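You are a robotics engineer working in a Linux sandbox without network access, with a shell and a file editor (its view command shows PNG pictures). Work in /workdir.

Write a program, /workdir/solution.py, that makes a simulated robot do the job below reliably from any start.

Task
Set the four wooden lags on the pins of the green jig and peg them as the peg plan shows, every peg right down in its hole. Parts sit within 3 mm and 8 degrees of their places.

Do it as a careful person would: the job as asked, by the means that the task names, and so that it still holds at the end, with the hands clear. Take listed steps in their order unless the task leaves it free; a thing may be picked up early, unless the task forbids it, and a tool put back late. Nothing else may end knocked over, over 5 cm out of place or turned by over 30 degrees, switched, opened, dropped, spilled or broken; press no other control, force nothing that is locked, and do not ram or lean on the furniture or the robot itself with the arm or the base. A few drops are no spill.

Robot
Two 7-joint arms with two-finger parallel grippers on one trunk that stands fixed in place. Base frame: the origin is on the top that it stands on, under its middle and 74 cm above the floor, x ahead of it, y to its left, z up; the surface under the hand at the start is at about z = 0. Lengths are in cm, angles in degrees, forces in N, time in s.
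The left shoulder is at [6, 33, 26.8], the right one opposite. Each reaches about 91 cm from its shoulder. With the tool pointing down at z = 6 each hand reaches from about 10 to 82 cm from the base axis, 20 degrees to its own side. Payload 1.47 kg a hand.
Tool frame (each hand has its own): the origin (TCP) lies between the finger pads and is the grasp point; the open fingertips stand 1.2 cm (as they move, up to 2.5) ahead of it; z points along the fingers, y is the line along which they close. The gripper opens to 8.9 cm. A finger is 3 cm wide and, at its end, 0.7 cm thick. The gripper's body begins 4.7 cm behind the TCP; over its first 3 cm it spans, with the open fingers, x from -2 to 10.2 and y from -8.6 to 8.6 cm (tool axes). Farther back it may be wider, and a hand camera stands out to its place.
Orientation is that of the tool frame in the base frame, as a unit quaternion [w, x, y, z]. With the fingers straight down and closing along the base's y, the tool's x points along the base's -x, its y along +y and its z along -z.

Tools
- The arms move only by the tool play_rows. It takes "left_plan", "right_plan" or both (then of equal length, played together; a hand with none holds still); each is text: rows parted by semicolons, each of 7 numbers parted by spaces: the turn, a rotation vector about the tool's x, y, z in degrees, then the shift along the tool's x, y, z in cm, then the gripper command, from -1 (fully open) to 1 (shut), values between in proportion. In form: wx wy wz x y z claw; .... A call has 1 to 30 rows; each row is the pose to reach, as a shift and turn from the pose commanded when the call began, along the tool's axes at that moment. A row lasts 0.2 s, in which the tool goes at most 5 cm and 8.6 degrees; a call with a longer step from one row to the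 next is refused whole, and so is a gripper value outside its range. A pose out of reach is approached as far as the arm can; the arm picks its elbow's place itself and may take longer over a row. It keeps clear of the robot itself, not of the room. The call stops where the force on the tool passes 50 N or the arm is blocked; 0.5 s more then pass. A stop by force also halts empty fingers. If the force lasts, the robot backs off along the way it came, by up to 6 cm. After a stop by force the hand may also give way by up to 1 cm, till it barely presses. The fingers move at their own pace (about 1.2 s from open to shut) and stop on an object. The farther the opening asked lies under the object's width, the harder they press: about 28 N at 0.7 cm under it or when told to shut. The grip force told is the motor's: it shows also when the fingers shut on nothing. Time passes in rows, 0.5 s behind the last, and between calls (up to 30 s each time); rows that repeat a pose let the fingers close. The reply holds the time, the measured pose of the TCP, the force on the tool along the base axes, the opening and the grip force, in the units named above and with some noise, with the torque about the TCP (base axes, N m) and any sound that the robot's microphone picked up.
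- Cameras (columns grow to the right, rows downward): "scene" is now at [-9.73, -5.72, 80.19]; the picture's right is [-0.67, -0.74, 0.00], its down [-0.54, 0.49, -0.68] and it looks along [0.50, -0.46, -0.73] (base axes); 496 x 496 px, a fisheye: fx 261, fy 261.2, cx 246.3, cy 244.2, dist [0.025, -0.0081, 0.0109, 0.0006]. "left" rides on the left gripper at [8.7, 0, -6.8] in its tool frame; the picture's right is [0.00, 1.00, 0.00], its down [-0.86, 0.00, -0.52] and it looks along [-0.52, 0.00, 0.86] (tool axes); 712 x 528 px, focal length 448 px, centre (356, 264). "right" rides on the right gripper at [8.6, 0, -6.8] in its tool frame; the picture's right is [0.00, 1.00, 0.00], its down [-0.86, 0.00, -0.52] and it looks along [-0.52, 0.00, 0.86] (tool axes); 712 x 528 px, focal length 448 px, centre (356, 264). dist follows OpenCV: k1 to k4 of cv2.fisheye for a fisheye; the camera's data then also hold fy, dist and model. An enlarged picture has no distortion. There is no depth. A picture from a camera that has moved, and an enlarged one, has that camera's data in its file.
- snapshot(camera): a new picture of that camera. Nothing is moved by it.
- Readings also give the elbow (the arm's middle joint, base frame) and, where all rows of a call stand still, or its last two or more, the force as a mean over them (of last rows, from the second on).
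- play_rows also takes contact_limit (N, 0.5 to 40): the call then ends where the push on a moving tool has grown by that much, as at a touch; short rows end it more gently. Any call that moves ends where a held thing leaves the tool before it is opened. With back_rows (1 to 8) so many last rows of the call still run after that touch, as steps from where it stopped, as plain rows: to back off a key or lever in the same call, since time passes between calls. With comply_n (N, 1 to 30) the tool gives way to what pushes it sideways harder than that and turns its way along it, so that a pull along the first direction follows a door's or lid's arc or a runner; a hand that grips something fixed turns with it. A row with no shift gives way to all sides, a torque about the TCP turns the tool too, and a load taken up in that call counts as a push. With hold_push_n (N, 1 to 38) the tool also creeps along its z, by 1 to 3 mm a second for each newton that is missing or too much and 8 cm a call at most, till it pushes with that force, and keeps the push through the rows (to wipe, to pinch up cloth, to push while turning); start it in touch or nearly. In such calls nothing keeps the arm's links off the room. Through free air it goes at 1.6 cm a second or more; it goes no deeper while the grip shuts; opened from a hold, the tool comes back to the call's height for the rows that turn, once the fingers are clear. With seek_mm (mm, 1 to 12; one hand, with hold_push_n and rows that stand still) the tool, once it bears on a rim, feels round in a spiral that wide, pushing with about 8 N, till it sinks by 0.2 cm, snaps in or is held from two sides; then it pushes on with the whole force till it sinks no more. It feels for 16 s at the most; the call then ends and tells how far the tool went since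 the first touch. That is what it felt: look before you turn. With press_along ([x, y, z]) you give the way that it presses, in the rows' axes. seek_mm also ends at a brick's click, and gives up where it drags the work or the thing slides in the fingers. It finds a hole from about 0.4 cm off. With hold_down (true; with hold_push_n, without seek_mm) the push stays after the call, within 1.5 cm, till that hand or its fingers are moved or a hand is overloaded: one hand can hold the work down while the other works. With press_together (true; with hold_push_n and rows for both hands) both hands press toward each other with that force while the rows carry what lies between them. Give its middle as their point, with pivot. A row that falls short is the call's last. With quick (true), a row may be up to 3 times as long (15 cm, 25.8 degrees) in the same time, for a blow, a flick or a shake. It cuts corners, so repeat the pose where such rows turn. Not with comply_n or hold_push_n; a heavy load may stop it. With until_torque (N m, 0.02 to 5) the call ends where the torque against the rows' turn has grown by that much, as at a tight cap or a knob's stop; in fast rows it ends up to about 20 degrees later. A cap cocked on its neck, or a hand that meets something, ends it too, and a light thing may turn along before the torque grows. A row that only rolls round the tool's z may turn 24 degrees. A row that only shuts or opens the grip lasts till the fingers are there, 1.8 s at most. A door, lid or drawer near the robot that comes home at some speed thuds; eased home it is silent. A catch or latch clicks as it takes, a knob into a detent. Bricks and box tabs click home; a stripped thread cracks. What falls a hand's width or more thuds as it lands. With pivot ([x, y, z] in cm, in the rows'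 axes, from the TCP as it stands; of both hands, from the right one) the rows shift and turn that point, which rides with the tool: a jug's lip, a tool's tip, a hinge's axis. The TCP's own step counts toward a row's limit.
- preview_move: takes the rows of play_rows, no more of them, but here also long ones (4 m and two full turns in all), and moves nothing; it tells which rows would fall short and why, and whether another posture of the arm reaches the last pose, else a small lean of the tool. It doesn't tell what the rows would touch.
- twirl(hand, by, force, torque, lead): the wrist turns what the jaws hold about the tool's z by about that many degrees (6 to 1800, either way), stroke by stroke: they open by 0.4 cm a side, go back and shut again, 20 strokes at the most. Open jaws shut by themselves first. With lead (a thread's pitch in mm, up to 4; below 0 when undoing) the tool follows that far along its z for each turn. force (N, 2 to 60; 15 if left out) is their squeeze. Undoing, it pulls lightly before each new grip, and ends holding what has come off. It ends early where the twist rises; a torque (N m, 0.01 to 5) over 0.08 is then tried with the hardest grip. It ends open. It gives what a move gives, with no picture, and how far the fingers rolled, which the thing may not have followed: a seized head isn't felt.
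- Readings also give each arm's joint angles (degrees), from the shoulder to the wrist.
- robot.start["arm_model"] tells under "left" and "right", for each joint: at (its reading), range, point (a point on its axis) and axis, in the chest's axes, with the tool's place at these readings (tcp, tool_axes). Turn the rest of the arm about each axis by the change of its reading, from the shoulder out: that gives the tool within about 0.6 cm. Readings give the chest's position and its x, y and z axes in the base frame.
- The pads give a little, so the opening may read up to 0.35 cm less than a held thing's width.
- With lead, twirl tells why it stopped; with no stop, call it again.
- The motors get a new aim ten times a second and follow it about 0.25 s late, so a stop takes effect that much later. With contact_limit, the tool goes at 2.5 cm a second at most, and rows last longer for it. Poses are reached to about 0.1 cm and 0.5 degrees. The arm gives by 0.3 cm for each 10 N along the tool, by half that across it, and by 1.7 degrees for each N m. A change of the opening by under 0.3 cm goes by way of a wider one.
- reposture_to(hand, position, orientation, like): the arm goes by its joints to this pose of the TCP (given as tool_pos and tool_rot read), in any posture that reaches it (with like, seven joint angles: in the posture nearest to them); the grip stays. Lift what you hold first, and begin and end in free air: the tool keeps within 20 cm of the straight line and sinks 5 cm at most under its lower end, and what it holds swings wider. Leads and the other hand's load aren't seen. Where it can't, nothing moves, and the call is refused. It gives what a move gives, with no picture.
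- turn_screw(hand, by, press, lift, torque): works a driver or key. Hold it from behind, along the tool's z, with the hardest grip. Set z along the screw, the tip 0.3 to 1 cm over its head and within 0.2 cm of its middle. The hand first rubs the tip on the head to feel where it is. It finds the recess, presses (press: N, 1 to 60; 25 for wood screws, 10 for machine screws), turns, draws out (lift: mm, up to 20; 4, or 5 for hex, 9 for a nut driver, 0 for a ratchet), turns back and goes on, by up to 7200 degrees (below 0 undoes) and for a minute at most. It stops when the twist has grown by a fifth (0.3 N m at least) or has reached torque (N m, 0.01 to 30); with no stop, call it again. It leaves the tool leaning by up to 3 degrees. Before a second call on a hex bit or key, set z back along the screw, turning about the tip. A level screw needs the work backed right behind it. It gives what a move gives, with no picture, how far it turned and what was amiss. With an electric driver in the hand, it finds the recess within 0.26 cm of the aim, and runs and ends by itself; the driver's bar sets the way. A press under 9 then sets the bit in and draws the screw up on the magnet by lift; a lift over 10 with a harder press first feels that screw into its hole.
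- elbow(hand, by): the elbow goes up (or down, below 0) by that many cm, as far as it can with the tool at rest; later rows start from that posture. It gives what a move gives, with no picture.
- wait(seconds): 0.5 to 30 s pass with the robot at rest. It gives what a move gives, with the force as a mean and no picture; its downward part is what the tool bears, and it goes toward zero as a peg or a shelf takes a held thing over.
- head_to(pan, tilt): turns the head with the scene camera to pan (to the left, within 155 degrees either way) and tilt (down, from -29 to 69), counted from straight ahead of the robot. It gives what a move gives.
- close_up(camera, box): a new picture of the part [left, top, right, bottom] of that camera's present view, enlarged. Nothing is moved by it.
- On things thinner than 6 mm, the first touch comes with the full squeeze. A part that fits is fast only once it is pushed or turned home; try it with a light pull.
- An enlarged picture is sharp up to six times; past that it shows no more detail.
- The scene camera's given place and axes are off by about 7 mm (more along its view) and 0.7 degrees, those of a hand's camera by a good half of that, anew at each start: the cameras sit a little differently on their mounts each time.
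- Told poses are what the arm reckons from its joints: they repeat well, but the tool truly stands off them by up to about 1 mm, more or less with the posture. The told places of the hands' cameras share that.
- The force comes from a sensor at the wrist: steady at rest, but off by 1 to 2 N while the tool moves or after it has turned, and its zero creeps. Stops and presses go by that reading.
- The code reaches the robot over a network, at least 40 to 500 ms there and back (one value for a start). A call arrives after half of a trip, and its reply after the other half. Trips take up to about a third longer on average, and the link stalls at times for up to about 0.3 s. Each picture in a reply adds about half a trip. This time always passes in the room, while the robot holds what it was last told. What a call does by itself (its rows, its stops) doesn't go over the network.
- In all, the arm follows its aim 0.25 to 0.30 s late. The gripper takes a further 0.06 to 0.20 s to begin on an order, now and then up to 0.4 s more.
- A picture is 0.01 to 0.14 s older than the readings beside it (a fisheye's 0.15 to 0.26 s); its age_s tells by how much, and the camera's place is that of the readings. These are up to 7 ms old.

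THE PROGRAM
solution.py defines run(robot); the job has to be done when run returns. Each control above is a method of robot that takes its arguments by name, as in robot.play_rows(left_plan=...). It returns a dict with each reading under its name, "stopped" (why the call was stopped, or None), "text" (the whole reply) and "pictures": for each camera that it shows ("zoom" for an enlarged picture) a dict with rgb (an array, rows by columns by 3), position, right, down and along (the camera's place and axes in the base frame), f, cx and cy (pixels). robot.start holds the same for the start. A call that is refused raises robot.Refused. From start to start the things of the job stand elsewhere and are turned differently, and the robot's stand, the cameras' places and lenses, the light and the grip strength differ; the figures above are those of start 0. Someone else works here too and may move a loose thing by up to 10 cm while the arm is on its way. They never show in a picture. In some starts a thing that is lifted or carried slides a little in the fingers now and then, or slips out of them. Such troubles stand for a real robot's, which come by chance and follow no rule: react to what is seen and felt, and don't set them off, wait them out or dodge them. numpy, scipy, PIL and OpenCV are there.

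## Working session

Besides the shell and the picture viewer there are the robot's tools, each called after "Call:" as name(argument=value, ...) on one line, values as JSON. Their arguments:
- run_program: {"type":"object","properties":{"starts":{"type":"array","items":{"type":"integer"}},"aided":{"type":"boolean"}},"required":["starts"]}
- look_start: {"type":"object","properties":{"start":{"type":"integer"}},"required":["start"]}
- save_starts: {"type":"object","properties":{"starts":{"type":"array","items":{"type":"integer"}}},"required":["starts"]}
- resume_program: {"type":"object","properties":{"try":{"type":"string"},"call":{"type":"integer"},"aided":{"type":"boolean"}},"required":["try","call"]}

Start 0 reads:
time: 0.0
left_tool_pos: [46.29, -0.88, 33.39]
left_tool_rot: [0.0, 0.001, 1.0, 0.0]
left_wrist_force: [0.0, 0.0, 0.0]
left_torque: [0.0, 0.0, 0.0]
left_opening: 8.88
left_finger_force: 0.0
left_joint angles: [30.9, 9.7, 10.3, 87.9, -1.8, 82.6, -138.8]
left_elbow: [14.09, 27.03, 54.78]
right_tool_pos: [6.77, -73.06, 34.92]
right_tool_rot: [0.0, 0.001, 1.0, 0.0]
right_wrist_force: [0.0, 0.0, 0.0]
right_torque: [0.0, 0.0, 0.0]
right_opening: 8.88
right_finger_force: 0.1
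right_joint angles: [-87.7, -15.0, -1.0, 112.6, -0.2, 82.4, 91.4]
right_elbow: [5.79, -30.51, 56.51]
chest position: [-0.0, 0.0, 26.8]
chest axes: [[1.0, -0.0004, 0.0], [0.0004, 1.0, 0.0], [0.0, 0.0, 1.0]]
head pan, tilt: [-42.4, 47.2]
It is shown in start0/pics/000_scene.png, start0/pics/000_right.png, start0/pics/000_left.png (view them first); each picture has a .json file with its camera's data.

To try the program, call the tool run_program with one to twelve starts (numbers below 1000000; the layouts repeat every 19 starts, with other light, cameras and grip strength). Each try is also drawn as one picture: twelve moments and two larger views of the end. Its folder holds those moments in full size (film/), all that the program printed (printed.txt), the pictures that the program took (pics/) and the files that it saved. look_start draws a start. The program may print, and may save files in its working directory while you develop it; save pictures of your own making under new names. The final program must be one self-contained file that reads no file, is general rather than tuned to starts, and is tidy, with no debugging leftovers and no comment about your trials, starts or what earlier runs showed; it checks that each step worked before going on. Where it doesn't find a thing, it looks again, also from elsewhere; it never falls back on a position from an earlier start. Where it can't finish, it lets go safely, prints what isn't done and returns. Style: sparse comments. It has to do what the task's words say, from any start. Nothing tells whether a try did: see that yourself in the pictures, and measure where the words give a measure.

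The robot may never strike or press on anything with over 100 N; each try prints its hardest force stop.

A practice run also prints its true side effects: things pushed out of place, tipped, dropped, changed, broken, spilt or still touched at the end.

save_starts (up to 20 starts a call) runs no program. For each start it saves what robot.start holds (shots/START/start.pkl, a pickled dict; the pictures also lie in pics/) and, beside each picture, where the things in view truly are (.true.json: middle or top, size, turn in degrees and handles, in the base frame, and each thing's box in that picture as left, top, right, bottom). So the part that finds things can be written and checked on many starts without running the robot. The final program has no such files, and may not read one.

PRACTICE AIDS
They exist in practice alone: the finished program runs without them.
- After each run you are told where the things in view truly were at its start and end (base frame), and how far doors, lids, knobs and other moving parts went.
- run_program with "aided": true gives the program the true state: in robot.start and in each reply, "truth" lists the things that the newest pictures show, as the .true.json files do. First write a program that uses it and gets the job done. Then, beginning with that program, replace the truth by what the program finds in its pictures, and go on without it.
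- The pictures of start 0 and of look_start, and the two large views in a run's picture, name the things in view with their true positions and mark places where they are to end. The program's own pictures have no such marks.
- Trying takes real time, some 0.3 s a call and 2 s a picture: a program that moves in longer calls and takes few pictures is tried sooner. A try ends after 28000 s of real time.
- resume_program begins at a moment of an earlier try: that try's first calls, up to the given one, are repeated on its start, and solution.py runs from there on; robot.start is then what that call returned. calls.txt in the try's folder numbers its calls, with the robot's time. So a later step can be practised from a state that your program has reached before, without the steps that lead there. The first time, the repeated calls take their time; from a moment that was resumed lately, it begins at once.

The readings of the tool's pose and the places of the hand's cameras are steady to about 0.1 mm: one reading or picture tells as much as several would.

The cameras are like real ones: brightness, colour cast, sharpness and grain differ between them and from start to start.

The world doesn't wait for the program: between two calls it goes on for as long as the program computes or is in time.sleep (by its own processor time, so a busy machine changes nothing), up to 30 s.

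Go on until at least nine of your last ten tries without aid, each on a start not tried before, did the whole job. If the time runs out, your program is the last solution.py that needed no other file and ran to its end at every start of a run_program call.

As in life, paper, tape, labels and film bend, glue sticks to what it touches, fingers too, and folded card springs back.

```bash
cd /workdir; ls -laR . | head -50; for f in start0/pics/*.json; do echo $f; cat $f; echo; done; nproc; free -g
```

```text
.:
total 16
drwxr-xr-x  4 agent agent 4096 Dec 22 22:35 .
drwxr-xr-x 22 root  root  4096 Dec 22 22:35 ..
drwxr-xr-x  2 agent agent 4096 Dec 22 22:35 pics
drwxr-xr-x  3 agent agent 4096 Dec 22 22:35 start0

./pics:
total 8
drwxr-xr-x 2 agent agent 4096 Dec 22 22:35 .
drwxr-xr-x 4 agent agent 4096 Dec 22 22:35 ..

./start0:
total 12
drwxr-xr-x 3 agent agent 4096 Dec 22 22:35 .
drwxr-xr-x 4 agent agent 4096 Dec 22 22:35 ..
drwxr-xr-x 2 agent agent 4096 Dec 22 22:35 pics

./start0/pics:
total 1176
drwxr-xr-x 2 agent agent   4096 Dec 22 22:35 .
drwxr-xr-x 3 agent agent   4096 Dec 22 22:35 ..
-rw-r--r-- 1 agent agent    191 Jan  1  1970 000_left.json
-rw-r--r-- 1 agent agent 351579 Jan  1  1970 000_left.png
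-rw-r--r-- 1 agent agent    191 Jan  1  1970 000_right.json
-rw-r--r-- 1 agent agent 469812 Jan  1  1970 000_right.png
-rw-r--r-- 1 agent agent    270 Jan  1  1970 000_scene.json
-rw-r--r-- 1 agent agent 359992 Jan  1  1970 000_scene.png
start0/pics/000_left.json
{"position": [37.67, -0.94, 39.99], "right": [0.0019, 1.0, -0.0007], "down": [0.8548, -0.0012, 0.519], "along": [0.519, -0.0016, -0.8548], "f": 447.9, "cx": 356.0, "cy": 264.0, "age_s": 0.11}
start0/pics/000_right.json
{"position": [-1.96, -73.07, 41.86], "right": [0.002, 1.0, -0.0011], "down": [0.855, -0.0011, 0.5188], "along": [0.5188, -0.002, -0.855], "f": 447.9, "cx": 356.0, "cy": 264.0, "age_s": 0.116}
start0/pics/000_scene.json
{"position": [-9.73, -5.72, 80.19], "right": [-0.6743, -0.7385, 0.0], "down": [-0.5421, 0.4949, -0.6791], "along": [0.5015, -0.4579, -0.734], "f": 261.0, "cx": 246.3, "cy": 244.2, "fy": 261.2, "dist": [0.025, -0.0081, 0.0109, 0.0006], "model": "fisheye", "age_s": 0.222}
2
               total        used        free      shared  buff/cache   available
Mem:               3           0           3           0           0           3
Swap:              0           0           0
```

View /workdir/start0/pics/000_scene.png

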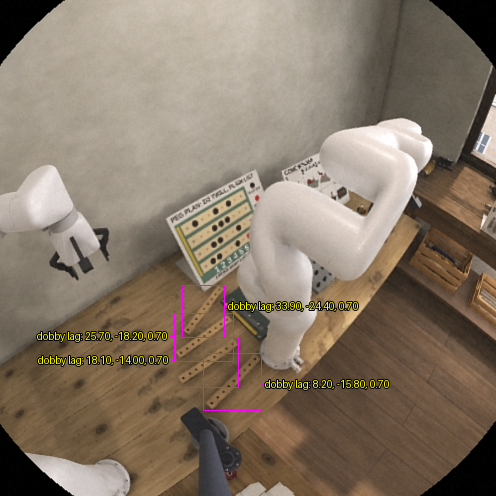

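View /workdir/start0/pics/000_right.png

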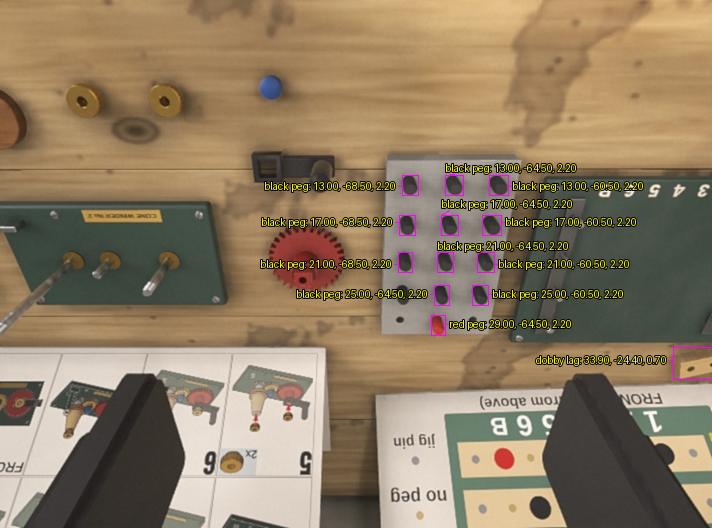

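View /workdir/start0/pics/000_left.png

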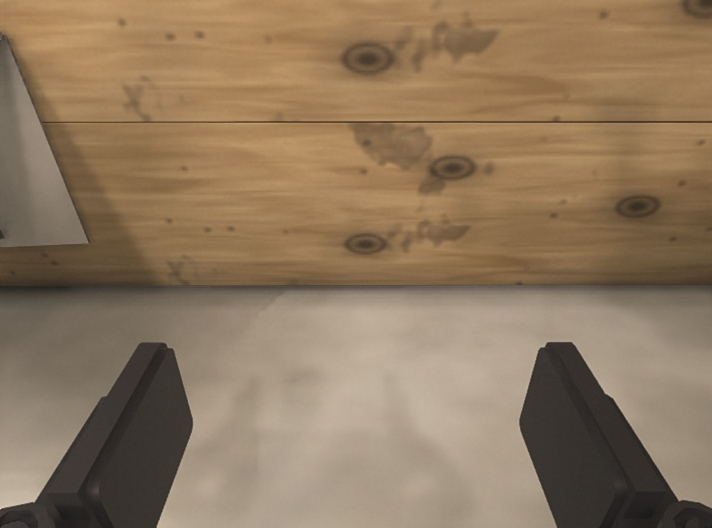

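Call:
save_starts(starts=[0,1,2,3,4,5,6,7,8,9,10,11,12,13,14,15,16,17,18,19])

```text
shots/0: start.pkl, pics/000_scene.true.json, pics/000_right.true.json, pics/000_left.true.json
shots/1: start.pkl, pics/000_scene.true.json, pics/000_right.true.json, pics/000_left.true.json
shots/2: start.pkl, pics/000_scene.true.json, pics/000_right.true.json, pics/000_left.true.json
shots/3: start.pkl, pics/000_scene.true.json, pics/000_right.true.json, pics/000_left.true.json
shots/4: start.pkl, pics/000_scene.true.json, pics/000_right.true.json, pics/000_left.true.json
shots/5: start.pkl, pics/000_scene.true.json, pics/000_right.true.json, pics/000_left.true.json
shots/6: start.pkl, pics/000_scene.true.json, pics/000_right.true.json, pics/000_left.true.json
shots/7: start.pkl, pics/000_scene.true.json, pics/000_right.true.json, pics/000_left.true.json
shots/8: start.pkl, pics/000_scene.true.json, pics/000_right.true.json, pics/000_left.true.json
shots/9: start.pkl, pics/000_scene.true.json, pics/000_right.true.json, pics/000_left.true.json
shots/10: start.pkl, pics/000_scene.true.json, pics/000_right.true.json, pics/000_left.true.json
shots/11: start.pkl, pics/000_scene.true.json, pics/000_right.true.json, pics/000_left.true.json
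shots/12: start.pkl, pics/000_scene.true.json, pics/000_right.true.json, pics/000_left.true.json
shots/13: start.pkl, pics/000_scene.true.json, pics/000_right.true.json, pics/000_left.true.json
shots/14: start.pkl, pics/000_scene.true.json, pics/000_right.true.json, pics/000_left.true.json
shots/15: start.pkl, pics/000_scene.true.json, pics/000_right.true.json, pics/000_left.true.json
shots/16: start.pkl, pics/000_scene.true.json, pics/000_right.true.json, pics/000_left.true.json
shots/17: start.pkl, pics/000_scene.true.json, pics/000_right.true.json, pics/000_left.true.json
shots/18: start.pkl, pics/000_scene.true.json, pics/000_right.true.json, pics/000_left.true.json
shots/19: start.pkl, pics/000_scene.true.json, pics/000_right.true.json, pics/000_left.true.json
```

```bash
cd /workdir; ls shots/0/pics; cat shots/0/pics/*.true.json; python3 -c "
import pickle
d=pickle.load(open('shots/0/start.pkl','rb'))
for k,v in d.items():
    if k=='pictures':
        for c,p in v.items(): print(c,{a:(b if a!='rgb' else b.shape) for a,b in p.items()})
    else: print(k,repr(v))
"; python3 -V; pip list 2>/dev/null
```

```text
000_left.json
000_left.png
000_left.true.json
000_right.json
000_right.png
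000_right.true.json
000_scene.json
000_scene.png
000_scene.true.json
{"time_s": 0.0, "things": [{"name": "dobby lag", "centre": [8.2, -15.8, 0.7], "size": [21.2, 2.6, 1.4], "yaw": -84.0, "tilt": 0, "foot_top_z": [0.0, 1.4]}, {"name": "black peg", "centre": [13.0, -60.5, 2.2], "size": [1.3, 1.3, 3.3], "yaw": -90.0, "tilt": 0, "foot_top_z": [0.5, 3.8]}, {"name": "black peg", "centre": [13.0, -64.5, 2.2], "size": [1.3, 1.3, 3.3], "yaw": -90.0, "tilt": 0, "foot_top_z": [0.5, 3.8]}, {"name": "black peg", "centre": [13.0, -68.5, 2.2], "size": [1.3, 1.3, 3.3], "yaw": -90.0, "tilt": 0, "foot_top_z": [0.5, 3.8]}, {"name": "red peg", "centre": [29.0, -64.5, 2.2], "size": [1.3, 1.3, 3.3], "yaw": -90.0, "tilt": 0, "foot_top_z": [0.5, 3.8]}, {"name": "dobby lag", "centre": [18.1, -14.0, 0.7], "size": [21.2, 2.6, 1.4], "yaw": -93.0, "tilt": 0, "foot_top_z": [0.0, 1.4]}, {"name": "black peg", "centre": [17.0, -60.5, 2.2], "size": [1.3, 1.3, 3.3], "yaw": -90.0, "tilt": 0, "foot_top_z": [0.5, 3.8]}, {"name": "black peg", "centre": [17.0, -64.5, 2.2], "size": [1.3, 1.3, 3.3], "yaw": -90.0, "tilt": 0, "foot_top_z": [0.5, 3.8]}, {"name": "black peg", "centre": [17.0, -68.5, 2.2], "size": [1.3, 1.3, 3.3], "yaw": -90.0, "tilt": 0, "foot_top_z": [0.5, 3.8]}, {"name": "dobby lag", "centre": [25.7, -18.2, 0.7], "size": [21.2, 2.6, 1.4], "yaw": -91.0, "tilt": 0, "foot_top_z": [0.0, 1.4]}, {"name": "black peg", "centre": [21.0, -60.5, 2.2], "size": [1.3, 1.3, 3.3], "yaw": -90.0, "tilt": 0, "foot_top_z": [0.5, 3.8]}, {"name": "black peg", "centre": [21.0, -64.5, 2.2], "size": [1.3, 1.3, 3.3], "yaw": -90.0, "tilt": 0, "foot_top_z": [0.5, 3.8]}, {"name": "black peg", "centre": [21.0, -68.5, 2.2], "size": [1.3, 1.3, 3.3], "yaw": -90.0, "tilt": 0, "foot_top_z": [0.5, 3.8]}, {"name": "dobby lag", "centre":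 [33.9, -24.4, 0.7], "size": [21.2, 2.6, 1.4], "yaw": -72.0, "tilt": 0, "foot_top_z": [0.0, 1.4]}, {"name": "black peg", "centre": [25.0, -60.5, 2.2], "size": [1.3, 1.3, 3.3], "yaw": -90.0, "tilt": 0, "foot_top_z": [0.5, 3.8]}, {"name": "black peg", "centre": [25.0, -64.5, 2.2], "size": [1.3, 1.3, 3.3], "yaw": -90.0, "tilt": 0, "foot_top_z": [0.5, 3.8]}]}{"time_s": 0.0, "things": [{"name": "dobby lag", "centre": [8.2, -15.8, 0.7], "size": [21.2, 2.6, 1.4], "yaw": -84.0, "tilt": 0, "foot_top_z": [0.0, 1.4]}, {"name": "black peg", "centre": [13.0, -60.5, 2.2], "size": [1.3, 1.3, 3.3], "yaw": -90.0, "tilt": 0, "foot_top_z": [0.5, 3.8], "box": [489, 175, 508, 195]}, {"name": "black peg", "centre": [13.0, -64.5, 2.2], "size": [1.3, 1.3, 3.3], "yaw": -90.0, "tilt": 0, "foot_top_z": [0.5, 3.8], "box": [445, 175, 463, 195]}, {"name": "black peg", "centre": [13.0, -68.5, 2.2], "size": [1.3, 1.3, 3.3], "yaw": -90.0, "tilt": 0, "foot_top_z": [0.5, 3.8], "box": [402, 175, 418, 195]}, {"name": "red peg", "centre": [29.0, -64.5, 2.2], "size": [1.3, 1.3, 3.3], "yaw": -90.0, "tilt": 0, "foot_top_z": [0.5, 3.8], "box": [431, 315, 445, 335]}, {"name": "dobby lag", "centre": [18.1, -14.0, 0.7], "size": [21.2, 2.6, 1.4], "yaw": -93.0, "tilt": 0, "foot_top_z": [0.0, 1.4]}, {"name": "black peg", "centre": [17.0, -60.5, 2.2], "size": [1.3, 1.3, 3.3], "yaw": -90.0, "tilt": 0, "foot_top_z": [0.5, 3.8], "box": [482, 215, 501, 235]}, {"name": "black peg", "centre": [17.0, -64.5, 2.2], "size": [1.3, 1.3, 3.3], "yaw": -90.0, "tilt": 0, "foot_top_z": [0.5, 3.8], "box": [441, 215, 458, 235]}, {"name": "black peg", "centre": [17.0, -68.5, 2.2], "size": [1.3, 1.3, 3.3], "yaw": -90.0, "tilt": 0, "foot_top_z": [0.5, 3.8], "box": [399, 215, 415, 235]}, {"name": "dobby lag", "centre": [25.7, -18.2, 0.7], "size":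 [21.2, 2.6, 1.4], "yaw": -91.0, "tilt": 0, "foot_top_z": [0.0, 1.4]}, {"name": "black peg", "centre": [21.0, -60.5, 2.2], "size": [1.3, 1.3, 3.3], "yaw": -90.0, "tilt": 0, "foot_top_z": [0.5, 3.8], "box": [477, 252, 494, 272]}, {"name": "black peg", "centre": [21.0, -64.5, 2.2], "size": [1.3, 1.3, 3.3], "yaw": -90.0, "tilt": 0, "foot_top_z": [0.5, 3.8], "box": [437, 252, 453, 272]}, {"name": "black peg", "centre": [21.0, -68.5, 2.2], "size": [1.3, 1.3, 3.3], "yaw": -90.0, "tilt": 0, "foot_top_z": [0.5, 3.8], "box": [398, 252, 412, 272]}, {"name": "dobby lag", "centre": [33.9, -24.4, 0.7], "size": [21.2, 2.6, 1.4], "yaw": -72.0, "tilt": 0, "foot_top_z": [0.0, 1.4], "box": [673, 347, 712, 379]}, {"name": "black peg", "centre": [25.0, -60.5, 2.2], "size": [1.3, 1.3, 3.3], "yaw": -90.0, "tilt": 0, "foot_top_z": [0.5, 3.8], "box": [472, 285, 488, 305]}, {"name": "black peg", "centre": [25.0, -64.5, 2.2], "size": [1.3, 1.3, 3.3], "yaw": -90.0, "tilt": 0, "foot_top_z": [0.5, 3.8], "box": [434, 285, 449, 305]}]}{"time_s": 0.0, "things": [{"name": "dobby lag", "centre": [8.2, -15.8, 0.7], "size": [21.2, 2.6, 1.4], "yaw": -84.0, "tilt": 0, "foot_top_z": [0.0, 1.4], "box": [203, 353, 261, 410]}, {"name": "black peg", "centre": [13.0, -60.5, 2.2], "size": [1.3, 1.3, 3.3], "yaw": -90.0, "tilt": 0, "foot_top_z": [0.5, 3.8]}, {"name": "black peg", "centre": [13.0, -64.5, 2.2], "size": [1.3, 1.3, 3.3], "yaw": -90.0, "tilt": 0, "foot_top_z": [0.5, 3.8]}, {"name": "black peg", "centre": [13.0, -68.5, 2.2], "size": [1.3, 1.3, 3.3], "yaw": -90.0, "tilt": 0, "foot_top_z": [0.5, 3.8]}, {"name": "red peg", "centre": [29.0, -64.5, 2.2], "size": [1.3, 1.3, 3.3], "yaw": -90.0, "tilt": 0, "foot_top_z": [0.5, 3.8]}, {"name": "dobby lag", "centre": [18.1, -14.0, 0.7], "size": [21.2, 2.6, 1.4], "yaw":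 -93.0, "tilt": 0, "foot_top_z": [0.0, 1.4], "box": [175, 337, 238, 387]}, {"name": "black peg", "centre": [17.0, -60.5, 2.2], "size": [1.3, 1.3, 3.3], "yaw": -90.0, "tilt": 0, "foot_top_z": [0.5, 3.8]}, {"name": "black peg", "centre": [17.0, -64.5, 2.2], "size": [1.3, 1.3, 3.3], "yaw": -90.0, "tilt": 0, "foot_top_z": [0.5, 3.8]}, {"name": "black peg", "centre": [17.0, -68.5, 2.2], "size": [1.3, 1.3, 3.3], "yaw": -90.0, "tilt": 0, "foot_top_z": [0.5, 3.8]}, {"name": "dobby lag", "centre": [25.7, -18.2, 0.7], "size": [21.2, 2.6, 1.4], "yaw": -91.0, "tilt": 0, "foot_top_z": [0.0, 1.4], "box": [174, 313, 233, 361]}, {"name": "black peg", "centre": [21.0, -60.5, 2.2], "size": [1.3, 1.3, 3.3], "yaw": -90.0, "tilt": 0, "foot_top_z": [0.5, 3.8]}, {"name": "black peg", "centre": [21.0, -64.5, 2.2], "size": [1.3, 1.3, 3.3], "yaw": -90.0, "tilt": 0, "foot_top_z": [0.5, 3.8]}, {"name": "black peg", "centre": [21.0, -68.5, 2.2], "size": [1.3, 1.3, 3.3], "yaw": -90.0, "tilt": 0, "foot_top_z": [0.5, 3.8]}, {"name": "dobby lag", "centre": [33.9, -24.4, 0.7], "size": [21.2, 2.6, 1.4], "yaw": -72.0, "tilt": 0, "foot_top_z": [0.0, 1.4], "box": [182, 285, 224, 337]}, {"name": "black peg", "centre": [25.0, -60.5, 2.2], "size": [1.3, 1.3, 3.3], "yaw": -90.0, "tilt": 0, "foot_top_z": [0.5, 3.8]}, {"name": "black peg", "centre": [25.0, -64.5, 2.2], "size": [1.3, 1.3, 3.3], "yaw": -90.0, "tilt": 0, "foot_top_z": [0.5, 3.8]}]}stopped None
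text 'time: 0.0\nleft_tool_pos: [46.29, -0.88, 33.39]\nleft_tool_rot: [0.0, 0.001, 1.0, 0.0]\nleft_wrist_force: [0.0, 0.0, 0.0]\nleft_torque: [0.0, 0.0, 0.0]\nleft_opening: 8.88\nleft_finger_force: 0.0\nleft_joint angles: [30.9, 9.7, 10.3, 87.9, -1.8, 82.6, -138.8]\nleft_elbow: [14.09, 27.03, 54.78]\nright_tool_pos: [6.77, -73.06, 34.92]\nright_tool_rot: [0.0, 0.001, 1.0, 0.0]\nright_wrist_force: [0.0, 0.0, 0.0]\nright_torque: [0.0, 0.0, 0.0]\nright_opening: 8.88\nright_finger_force: 0.1\nright_joint angles: [-87.7, -15.0, -1.0, 112.6, -0.2, 82.4, 91.4]\nright_elbow: [5.79, -30.51, 56.51]\nchest position: [-0.0, 0.0, 26.8]\nchest axes: [[1.0, -0.0004, 0.0], [0.0004, 1.0, 0.0], [0.0, 0.0, 1.0]]\nhead pan, tilt: [-42.4, 47.2]'
time 0.0
left_tool_pos [46.29, -0.88, 33.39]
left_tool_rot [0.0, 0.001, 1.0, 0.0]
left_wrist_force [0.0, 0.0, 0.0]
left_torque [0.0, 0.0, 0.0]
left_opening 8.88
left_finger_force 0.0
left_joint angles [30.9, 9.7, 10.3, 87.9, -1.8, 82.6, -138.8]
left_elbow [14.09, 27.03, 54.78]
right_tool_pos [6.77, -73.06, 34.92]
right_tool_rot [0.0, 0.001, 1.0, 0.0]
right_wrist_force [0.0, 0.0, 0.0]
right_torque [0.0, 0.0, 0.0]
right_opening 8.88
right_finger_force 0.1
right_joint angles [-87.7, -15.0, -1.0, 112.6, -0.2, 82.4, 91.4]
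right_elbow [5.79, -30.51, 56.51]
chest position [-0.0, 0.0, 26.8]
chest axes [[1.0, -0.0004, 0.0], [0.0004, 1.0, 0.0], [0.0, 0.0, 1.0]]
head pan, tilt [-42.4, 47.2]
scene {'position': array([-9.73, -5.72, 80.19]), 'right': array([-0.6743, -0.7385,  0.    ]), 'down': array([-0.5421,  0.4949, -0.6791]), 'along': array([ 0.5015, -0.4579, -0.734 ]), 'f': 261.0, 'cx': 246.3, 'cy': 244.2, 'fy': 261.2, 'dist': array([ 0.025 , -0.0081,  0.0109,  0.0006]), 'model': 'fisheye', 'age_s': 0.222, 'rgb': (496, 496, 3)}
right {'position': array([ -1.96, -73.07,  41.86]), 'right': array([ 0.002 ,  1.    , -0.0011]), 'down': array([ 0.855 , -0.0011,  0.5188]), 'along': array([ 0.5188, -0.002 , -0.855 ]), 'f': 447.9, 'cx': 356.0, 'cy': 264.0, 'age_s': 0.116, 'rgb': (528, 712, 3)}
left {'position': array([37.67, -0.94, 39.99]), 'right': array([ 1.9e-03,  1.0e+00, -7.0e-04]), 'down': array([ 0.8548, -0.0012,  0.519 ]), 'along': array([ 0.519 , -0.0016, -0.8548]), 'f': 447.9, 'cx': 356.0, 'cy': 264.0, 'age_s': 0.11, 'rgb': (528, 712, 3)}
arm_model {'left': {'at': [30.87, 9.69, 10.33, 87.88, -1.79, 82.57, -138.75], 'range': [[-175.0, 175.0], [-116.0, 118.0], [-175.0, 175.0], [-3.0, 181.0], [-175.0, 175.0], [-95.0, 178.0], [-175.0, 175.0]], 'point': [[6.0, 33.0, 0.0], [6.0, 33.0, 0.0], [10.23, 30.47, 28.89], [14.12, 27.05, 28.02], [40.55, 4.16, 31.28], [40.55, 4.16, 31.28], [46.27, -0.85, 21.58]], 'axis': [[0.0, 0.0, -1.0], [0.513, 0.8584, 0.0], [-0.1445, 0.0864, -0.9857], [0.6565, 0.7537, -0.0302], [-0.7452, 0.6542, 0.1291], [0.6598, 0.7514, 0.0007], [-0.0006, -0.0004, 1.0]], 'slides': [False, False, False, False, False, False, False], 'tcp': [46.28, -0.85, 6.6], 'tool_axes': [[-1.0, 0.0007, -0.0006], [0.0007, 1.0, 0.0004], [0.0006, 0.0004, -1.0]]}, 'right': {'at': [-87.72, -15.0, -0.96, 112.64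, -0.24, 82.36, 91.44], 'range': [[-175.0, 175.0], [-116.0, 118.0], [-175.0, 175.0], [-3.0, 181.0], [-175.0, 175.0], [-95.0, 178.0], [-175.0, 175.0]], 'point': [[6.0, -33.0, 0.0], [6.0, -33.0, 0.0], [5.7, -25.42, 28.3], [5.81, -30.49, 29.66], [6.63, -65.46, 32.79], [6.63, -65.46, 32.79], [6.81, -73.06, 23.09]], 'axis': [[0.0, 0.0, 1.0], [0.9992, 0.0398, 0.0], [-0.0103, 0.2587, 0.9659], [0.9997, 0.0237, 0.0043], [0.024, -0.9908, -0.133], [0.9997, 0.0242, 0.0001], [0.0001, 0.0001, -1.0]], 'slides': [False, False, False, False, False, False, False], 'tcp': [6.81, -73.05, 8.11], 'tool_axes': [[-1.0, 0.0009, -0.0001], [0.0009, 1.0, 0.0001], [0.0001, 0.0001, -1.0]]}}
Python 3.13.15
```

```bash
cd /workdir; cat > mont.py <<'E'
import sys
from PIL import Image
def mont(files,cols,out,scale=1):
    ims=[Image.open(f).convert('RGB') for f in files]
    w=max(i.width for i in ims);h=max(i.height for i in ims)
    w=int(w*scale);h=int(h*scale)
    rows=(len(ims)+cols-1)//cols
    M=Image.new('RGB',(w*cols,h*rows))
    for k,i in enumerate(ims):
        M.paste(i.resize((int(i.width*scale),int(i.height*scale)),Image.LANCZOS),((k%cols)*w,(k//cols)*h))
    M.save(out)
if __name__=='__main__':
    mont(sys.argv[4:],int(sys.argv[2]),sys.argv[1],float(sys.argv[3]))
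E
mkdir -p v; python3 mont.py v/a.png 4 1 $(for i in 0 1 2 3 4 5 6 7 8 9 10 11; do echo shots/$i/pics/000_scene.png; done); python3 mont.py v/b.png 4 1 $(for i in 12 13 14 15 16 17 18 19; do echo shots/$i/pics/000_scene.png; done)
python3 -c "
import pickle,json
for s in range(20):
    d=pickle.load(open(f'shots/{s}/start.pkl','rb'))
    print(s,d['left_tool_pos'],d['right_tool_pos'],d['head pan, tilt'],d['chest position'],d['pictures']['scene']['position'])
"
```

```text
0 [46.29, -0.88, 33.39] [6.77, -73.06, 34.92] [-42.4, 47.2] [-0.0, 0.0, 26.8] [-9.73 -5.72 80.19]
1 [38.49, -7.33, 35.23] [6.89, -73.02, 32.64] [-25.0, 68.8] [0.0, 0.01, 26.79] [-10.67  -2.49  77.46]
2 [46.31, -0.57, 31.53] [6.81, -73.03, 35.49] [-5.9, 68.1] [0.0, 0.01, 26.81] [-10.05  -0.61  77.52]
3 [38.94, -3.89, 31.69] [6.85, -73.03, 25.67] [-63.9, 68.8] [0.01, -0.01, 26.81] [-13.41  -5.29  77.45]
4 [45.84, -6.38, 22.72] [6.83, -73.06, 33.35] [-12.6, 56.3] [-0.0, 0.01, 26.8] [-8.65 -1.65 78.93]
5 [46.17, -3.27, 32.2] [6.83, -73.05, 34.77] [-9.9, 68.8] [0.01, 0.0, 26.8] [-10.2   -1.    77.46]
6 [39.02, -3.58, 29.61] [6.82, -73.05, 35.59] [-33.0, 68.8] [0.01, -0.0, 26.79] [-11.06  -3.2   77.46]
7 [46.32, -0.25, 31.29] [6.82, -73.02, 35.67] [-19.7, 68.8] [0.01, -0.01, 26.79] [-10.45  -1.98  77.46]
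8 [46.12, -3.7, 25.68] [6.79, -73.04, 35.64] [-64.8, 68.8] [0.01, -0.01, 26.81] [-13.5   -5.32  77.46]
9 [38.56, -6.97, 31.77] [6.85, -73.03, 28.69] [-57.1, 61.3] [0.0, 0.02, 26.8] [-12.25  -5.79  78.28]
10 [38.81, -5.3, 28.68] [6.78, -73.0, 30.32] [-57.1, 63.6] [0.01, 0.0, 26.79] [-12.41  -5.54  78.02]
11 [38.61, -6.39, 34.73] [6.86, -73.05, 32.19] [-34.5, 68.8] [-0.02, -0.01, 26.8] [-11.14  -3.33  77.45]
12 [46.22, -1.89, 27.49] [6.85, -73.08, 29.71] [-56.8, 68.8] [-0.01, 0.0, 26.8] [-12.77  -4.93  77.46]
13 [38.51, -7.28, 31.15] [6.83, -73.04, 35.4] [-25.6, 46.3] [-0.0, 0.01, 26.82] [-8.25 -3.71 80.33]
14 [45.74, -7.16, 22.68] [6.83, -73.03, 34.12] [-18.0, 68.8] [0.0, 0.01, 26.79] [-10.4   -1.82  77.45]
15 [45.44, -8.69, 27.89] [6.83, -73.04, 35.73] [-51.6, 59.2] [0.01, 0.01, 26.82] [-11.54  -5.61  78.55]
16 [46.19, -2.68, 34.99] [6.74, -73.04, 30.48] [-29.8, 68.8] [-0.01, 0.0, 26.8] [-10.86  -2.94  77.35]
17 [38.41, -7.7, 35.06] [6.8, -73.05, 35.66] [-45.8, 54.5] [0.01, 0.02, 26.8] [-10.61  -5.53  79.16]
18 [45.52, -8.4, 30.32] [6.8, -73.05, 26.52] [-54.4, 49.2] [0.0, 0.0, 26.8] [-11.16  -6.75  79.9 ]
19 [46.19, -2.98, 33.11] [6.78, -73.0, 35.65] [-62.8, 55.2] [0.01, 0.0, 26.8] [-12.51  -6.81  79.06]
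```

View /workdir/v/a.png

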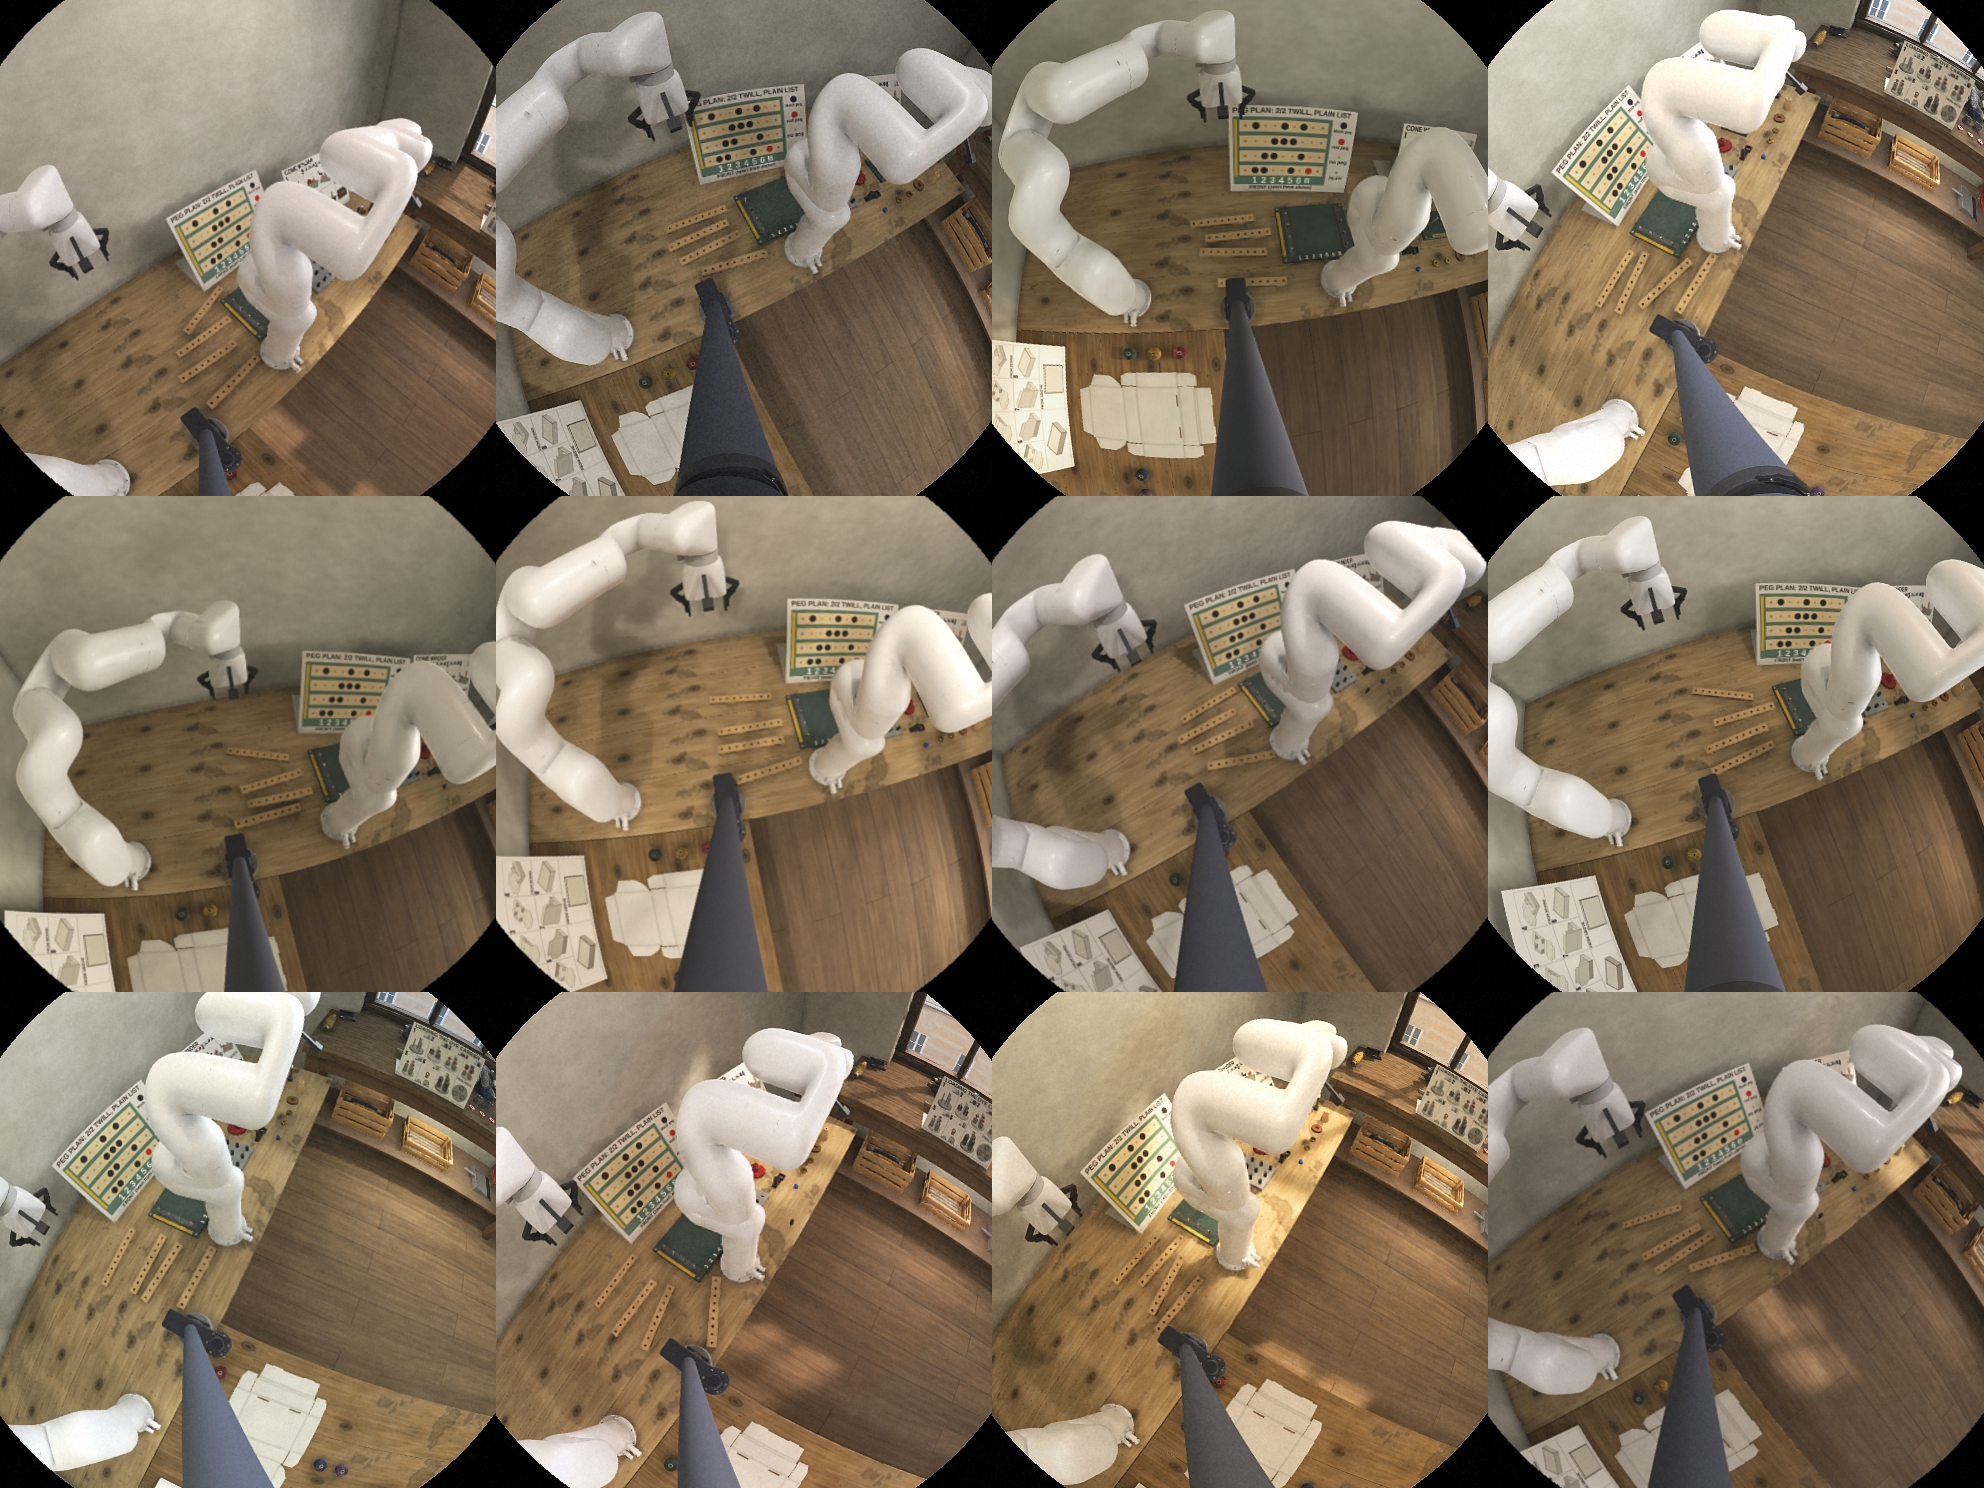

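View /workdir/v/b.png

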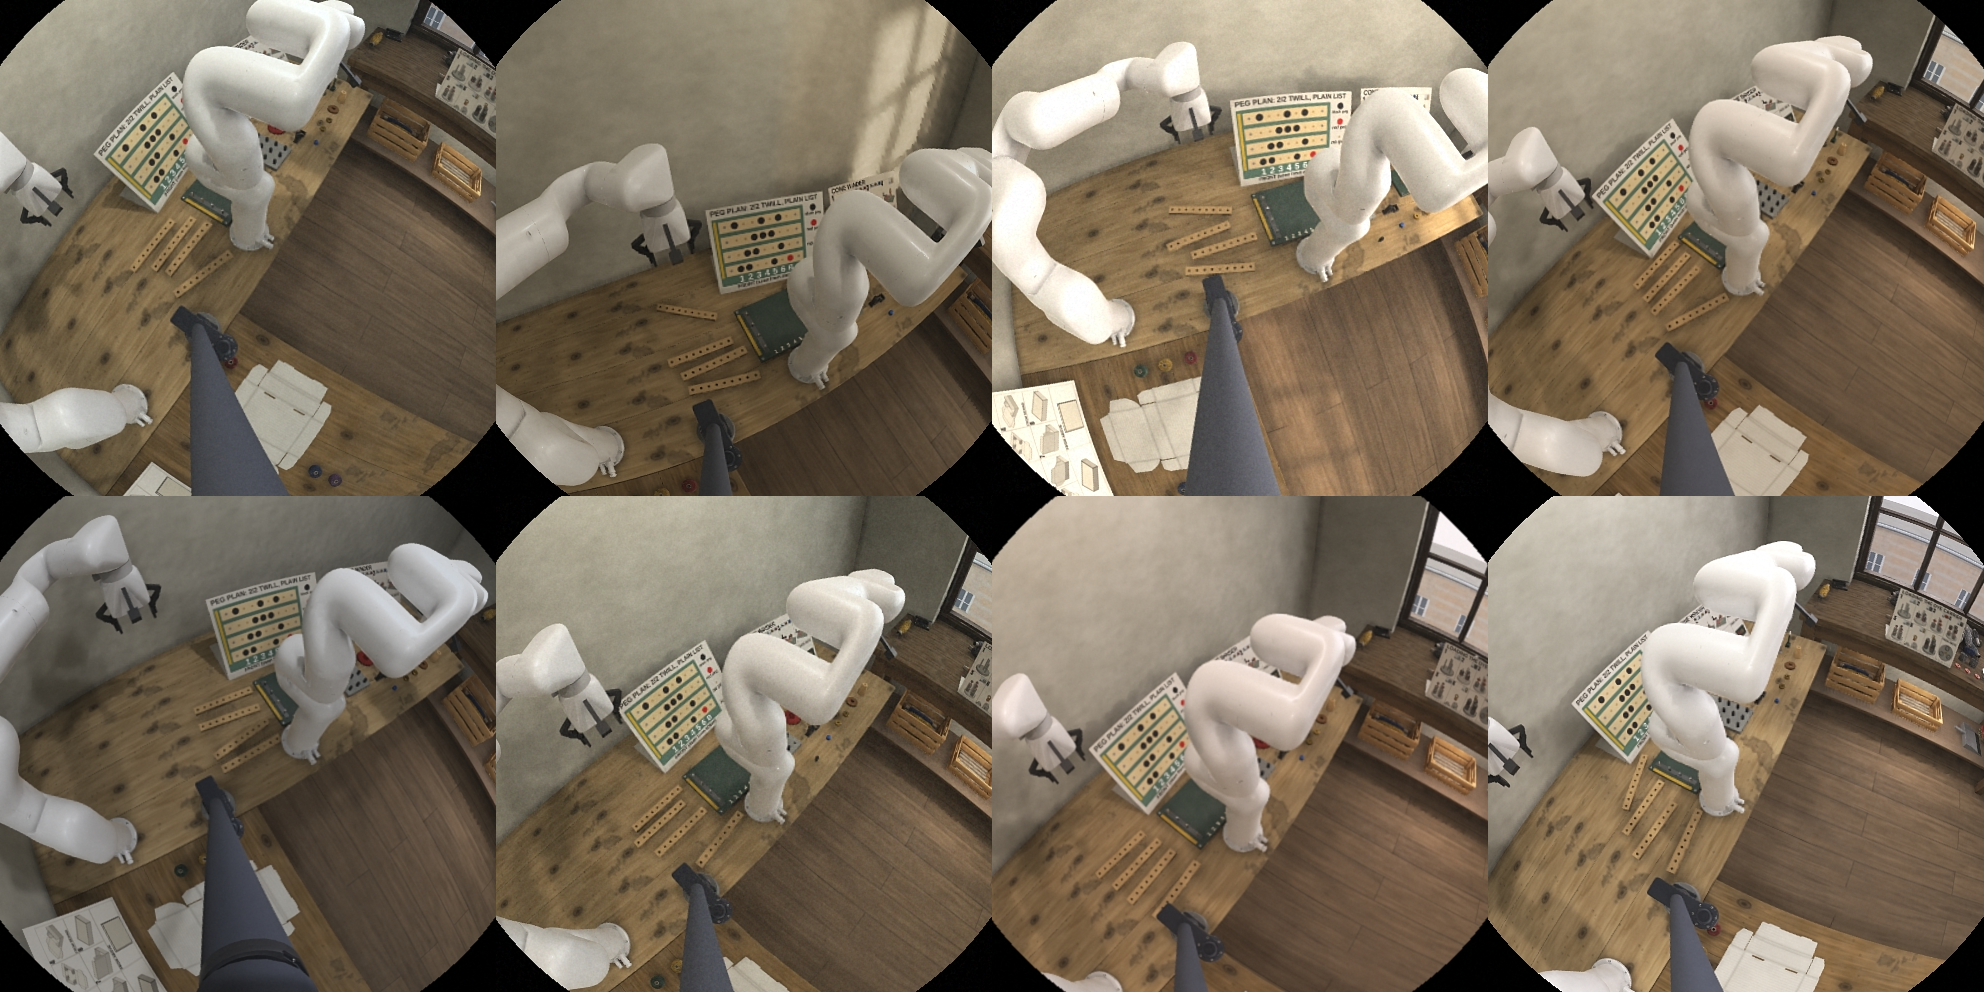

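```bash
cd /workdir; python3 -c "
import pickle,json,numpy as np
for s in range(20):
    t=json.load(open(f'shots/{s}/pics/000_scene.true.json'))['things']
    print(s,'lags',[(x['centre'][:2],x['yaw']) for x in t if 'lag' in x['name']], set((tuple(x['size']),tuple(x['foot_top_z'])) for x in t))
    p=np.array([x['centre'] for x in t if 'peg' in x['name']])
    print('    pegs',sum('black' in x['name'] for x in t),sum('red' in x['name'] for x in t),p.min(0) if len(p) else '',p.max(0) if len(p) else '',set(x['yaw'] for x in t if 'peg' in x['name']),set(x['name'] for x in t)-{'dobby lag','black peg','red peg'})
"
```

```text
0 lags [([8.2, -15.8], -84.0), ([18.1, -14.0], -93.0), ([25.7, -18.2], -91.0), ([33.9, -24.4], -72.0)] {((1.3, 1.3, 3.3), (0.5, 3.8)), ((21.2, 2.6, 1.4), (0.0, 1.4))}
    pegs 11 1 [ 13.  -68.5   2.2] [ 29.  -60.5   2.2] {-90.0} set()
1 lags [([11.2, -11.0], -98.0), ([18.9, -6.2], -87.0), ([24.6, -4.2], -89.0), ([30.5, -5.8], -94.0)] {((1.3, 1.3, 3.3), (0.5, 3.8)), ((21.2, 2.6, 1.4), (0.0, 1.4))}
    pegs 11 1 [ 13.  -58.5   2.2] [ 29.  -50.5   2.2] {-90.0} set()
2 lags [([8.0, -5.2], -94.0), ([18.1, -0.2], -95.0), ([23.9, -2.4], -89.0), ([29.5, 2.5], -89.0)] {((1.3, 1.3, 3.3), (0.5, 3.8)), ((21.2, 2.6, 1.4), (0.0, 1.4))}
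    pegs 11 1 [ 13.  -53.5   2.2] [ 29.  -45.5   2.2] {-90.0} set()
3 lags [([4.1, -16.2], -94.0), ([12.6, -11.5], -109.0), ([22.5, -6.7], -85.0), ([28.6, -4.9], 88.0)] {((1.3, 1.3, 3.3), (0.5, 3.8)), ((21.2, 2.6, 1.4), (0.0, 1.4))}
    pegs 12 0 [ 13.  -58.5   2.2] [ 25.  -50.5   2.2] {-90.0} set()
4 lags [([13.0, -11.3], -87.0), ([18.0, -16.5], -90.0), ([24.2, -15.4], -84.0), ([35.0, -13.0], -110.0)] {((1.3, 1.3, 3.3), (0.5, 3.8)), ((21.2, 2.6, 1.4), (0.0, 1.4))}
    pegs 11 1 [ 13.  -68.5   2.2] [ 29.  -60.5   2.2] {-90.0} set()
5 lags [([8.1, -14.2], -83.0), ([17.3, -10.3], -90.0), ([23.2, -11.2], -90.0), ([34.4, -10.2], -96.0)] {((1.3, 1.3, 3.3), (0.5, 3.8)), ((21.2, 2.6, 1.4), (0.0, 1.4))}
    pegs 11 1 [ 13.  -63.5   2.2] [ 29.  -55.5   2.2] {-90.0} set()
6 lags [([8.8, -16.5], -112.0), ([18.5, -15.9], -96.0), ([24.5, -13.7], -92.0), ([31.0, -17.9], -88.0)] {((1.3, 1.3, 3.3), (0.0, 3.3)), ((1.3, 1.3, 3.3), (0.5, 3.8)), ((21.2, 2.6, 1.4), (0.0, 1.4))}
    pegs 11 1 [  5.1 -69.8   1.7] [ 29.  -60.5   2.2] {44.0, -90.0} set()
7 lags [([11.5, -12.2], -83.0), ([18.4, -12.5], -86.0), ([25.6, -17.7], -91.0), ([35.6, -13.3], -117.0)] {((1.3, 1.3, 3.3), (0.0, 3.3)), ((1.3, 1.3, 3.3), (0.5, 3.8)), ((21.2, 2.6, 1.4), (0.0, 1.4))}
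    pegs 11 1 [  8.8 -68.5   1.7] [ 29.  -55.7   2.2] {33.0, -90.0} set()
8 lags [([7.1, -14.3], -92.0), ([17.9, -10.8], -95.0), ([23.4, -11.1], -89.0), ([34.5, -8.4], -88.0)] {((1.3, 1.3, 3.3), (0.5, 3.8)), ((21.2, 2.6, 1.4), (0.0, 1.4))}
    pegs 11 1 [ 13.  -63.5   2.2] [ 29.  -55.5   2.2] {-90.0} set()
9 lags [([4.0, -15.8], -59.0), ([16.9, -4.5], -76.0), ([25.0, -2.1], -90.0), ([36.2, -4.9], -89.0)] {((1.3, 1.3, 3.3), (0.0, 3.3)), ((1.3, 1.3, 3.3), (0.5, 3.8)), ((21.2, 2.6, 1.4), (0.0, 1.4))}
    pegs 11 1 [ -1.  -58.5   1.7] [ 29.  -50.5   2.2] {-90.0, -73.0} set()
10 lags [([10.9, -9.1], -94.0), ([17.9, -12.2], -81.0), ([24.3, -17.5], -94.0), ([31.9, -12.9], -94.0)] {((1.3, 1.3, 3.3), (0.5, 3.8)), ((21.2, 2.6, 1.4), (0.0, 1.4))}
    pegs 11 1 [ 13.  -68.5   2.2] [ 29.  -60.5   2.2] {-90.0} set()
11 lags [([10.6, -15.5], -105.0), ([18.8, -6.3], -88.0), ([24.3, -4.8], -93.0), ([36.4, -3.7], -106.0)] {((1.3, 1.3, 3.3), (0.0, 3.3)), ((1.3, 1.3, 3.3), (0.5, 3.8)), ((21.2, 2.6, 1.4), (0.0, 1.4))}
    pegs 11 1 [  4.  -58.5   1.7] [ 29.  -50.4   2.2] {-83.0, -90.0} set()
12 lags [([10.0, -13.8], -108.0), ([18.9, -18.0], -92.0), ([24.0, -16.5], -90.0), ([29.8, -11.9], -91.0)] {((1.3, 1.3, 3.3), (0.5, 3.8)), ((21.2, 2.6, 1.4), (0.0, 1.4))}
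    pegs 11 1 [ 13.  -68.5   2.2] [ 29.  -60.5   2.2] {-90.0} set()
13 lags [([11.9, -7.8], -101.0), ([18.8, -7.6], -89.0), ([24.0, -5.2], -91.0), ([39.5, -5.7], -124.0)] {((1.3, 1.3, 3.3), (0.5, 3.8)), ((21.2, 2.6, 1.4), (0.0, 1.4))}
    pegs 11 1 [ 13.  -58.5   2.2] [ 29.  -50.5   2.2] {-90.0} set()
14 lags [([11.2, -3.0], 76.0), ([18.0, -6.5], -90.0), ([23.7, 0.3], 94.0), ([32.6, -2.6], -110.0)] {((1.3, 1.3, 3.3), (0.0, 3.3)), ((1.3, 1.3, 3.3), (0.5, 3.8)), ((21.2, 2.6, 1.4), (0.0, 1.4))}
    pegs 11 1 [  2.8 -58.5   1.7] [ 29.  -50.5   2.2] {-83.0, -90.0} set()
15 lags [([9.1, -15.0], -111.0), ([19.2, -16.0], -92.0), ([24.8, -17.5], -89.0), ([30.8, -18.3], -88.0)] {((1.3, 1.3, 3.3), (0.0, 3.3)), ((1.3, 1.3, 3.3), (0.5, 3.8)), ((21.2, 2.6, 1.4), (0.0, 1.4))}
    pegs 11 1 [ 13.  -68.5   1.7] [ 29.  -57.2   2.2] {94.0, -90.0} set()
16 lags [([9.8, -16.9], -89.0), ([15.8, -16.7], -82.0), ([24.3, -16.9], -98.0), ([31.2, -18.0], -96.0)] {((1.3, 1.3, 3.3), (0.5, 3.8)), ((21.2, 2.6, 1.4), (0.0, 1.4))}
    pegs 11 1 [ 13.  -68.5   2.2] [ 29.  -60.5   2.2] {-90.0} set()
17 lags [([7.6, -15.0], -82.0), ([17.8, -7.7], -88.0), ([24.7, -4.4], 91.0), ([29.6, -7.1], -88.0)] {((1.3, 1.3, 3.3), (0.0, 3.3)), ((1.3, 1.3, 3.3), (0.5, 3.8)), ((21.2, 2.6, 1.4), (0.0, 1.4))}
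    pegs 11 1 [  2.8 -58.5   1.7] [ 29.  -50.5   2.2] {-152.0, -90.0} set()
18 lags [([10.3, -6.3], -85.0), ([18.8, -4.3], -88.0), ([25.1, -3.9], -90.0), ([31.6, -2.3], -92.0)] {((1.3, 1.3, 3.3), (0.5, 3.8)), ((21.2, 2.6, 1.4), (0.0, 1.4))}
    pegs 12 0 [ 13.  -58.5   2.2] [ 25.  -50.5   2.2] {-90.0} set()
19 lags [([8.2, -15.8], -84.0), ([18.1, -14.0], -93.0), ([25.7, -18.2], -91.0), ([33.9, -24.4], -72.0)] {((1.3, 1.3, 3.3), (0.5, 3.8)), ((21.2, 2.6, 1.4), (0.0, 1.4))}
    pegs 11 1 [ 13.  -68.5   2.2] [ 29.  -60.5   2.2] {-90.0} set()
```

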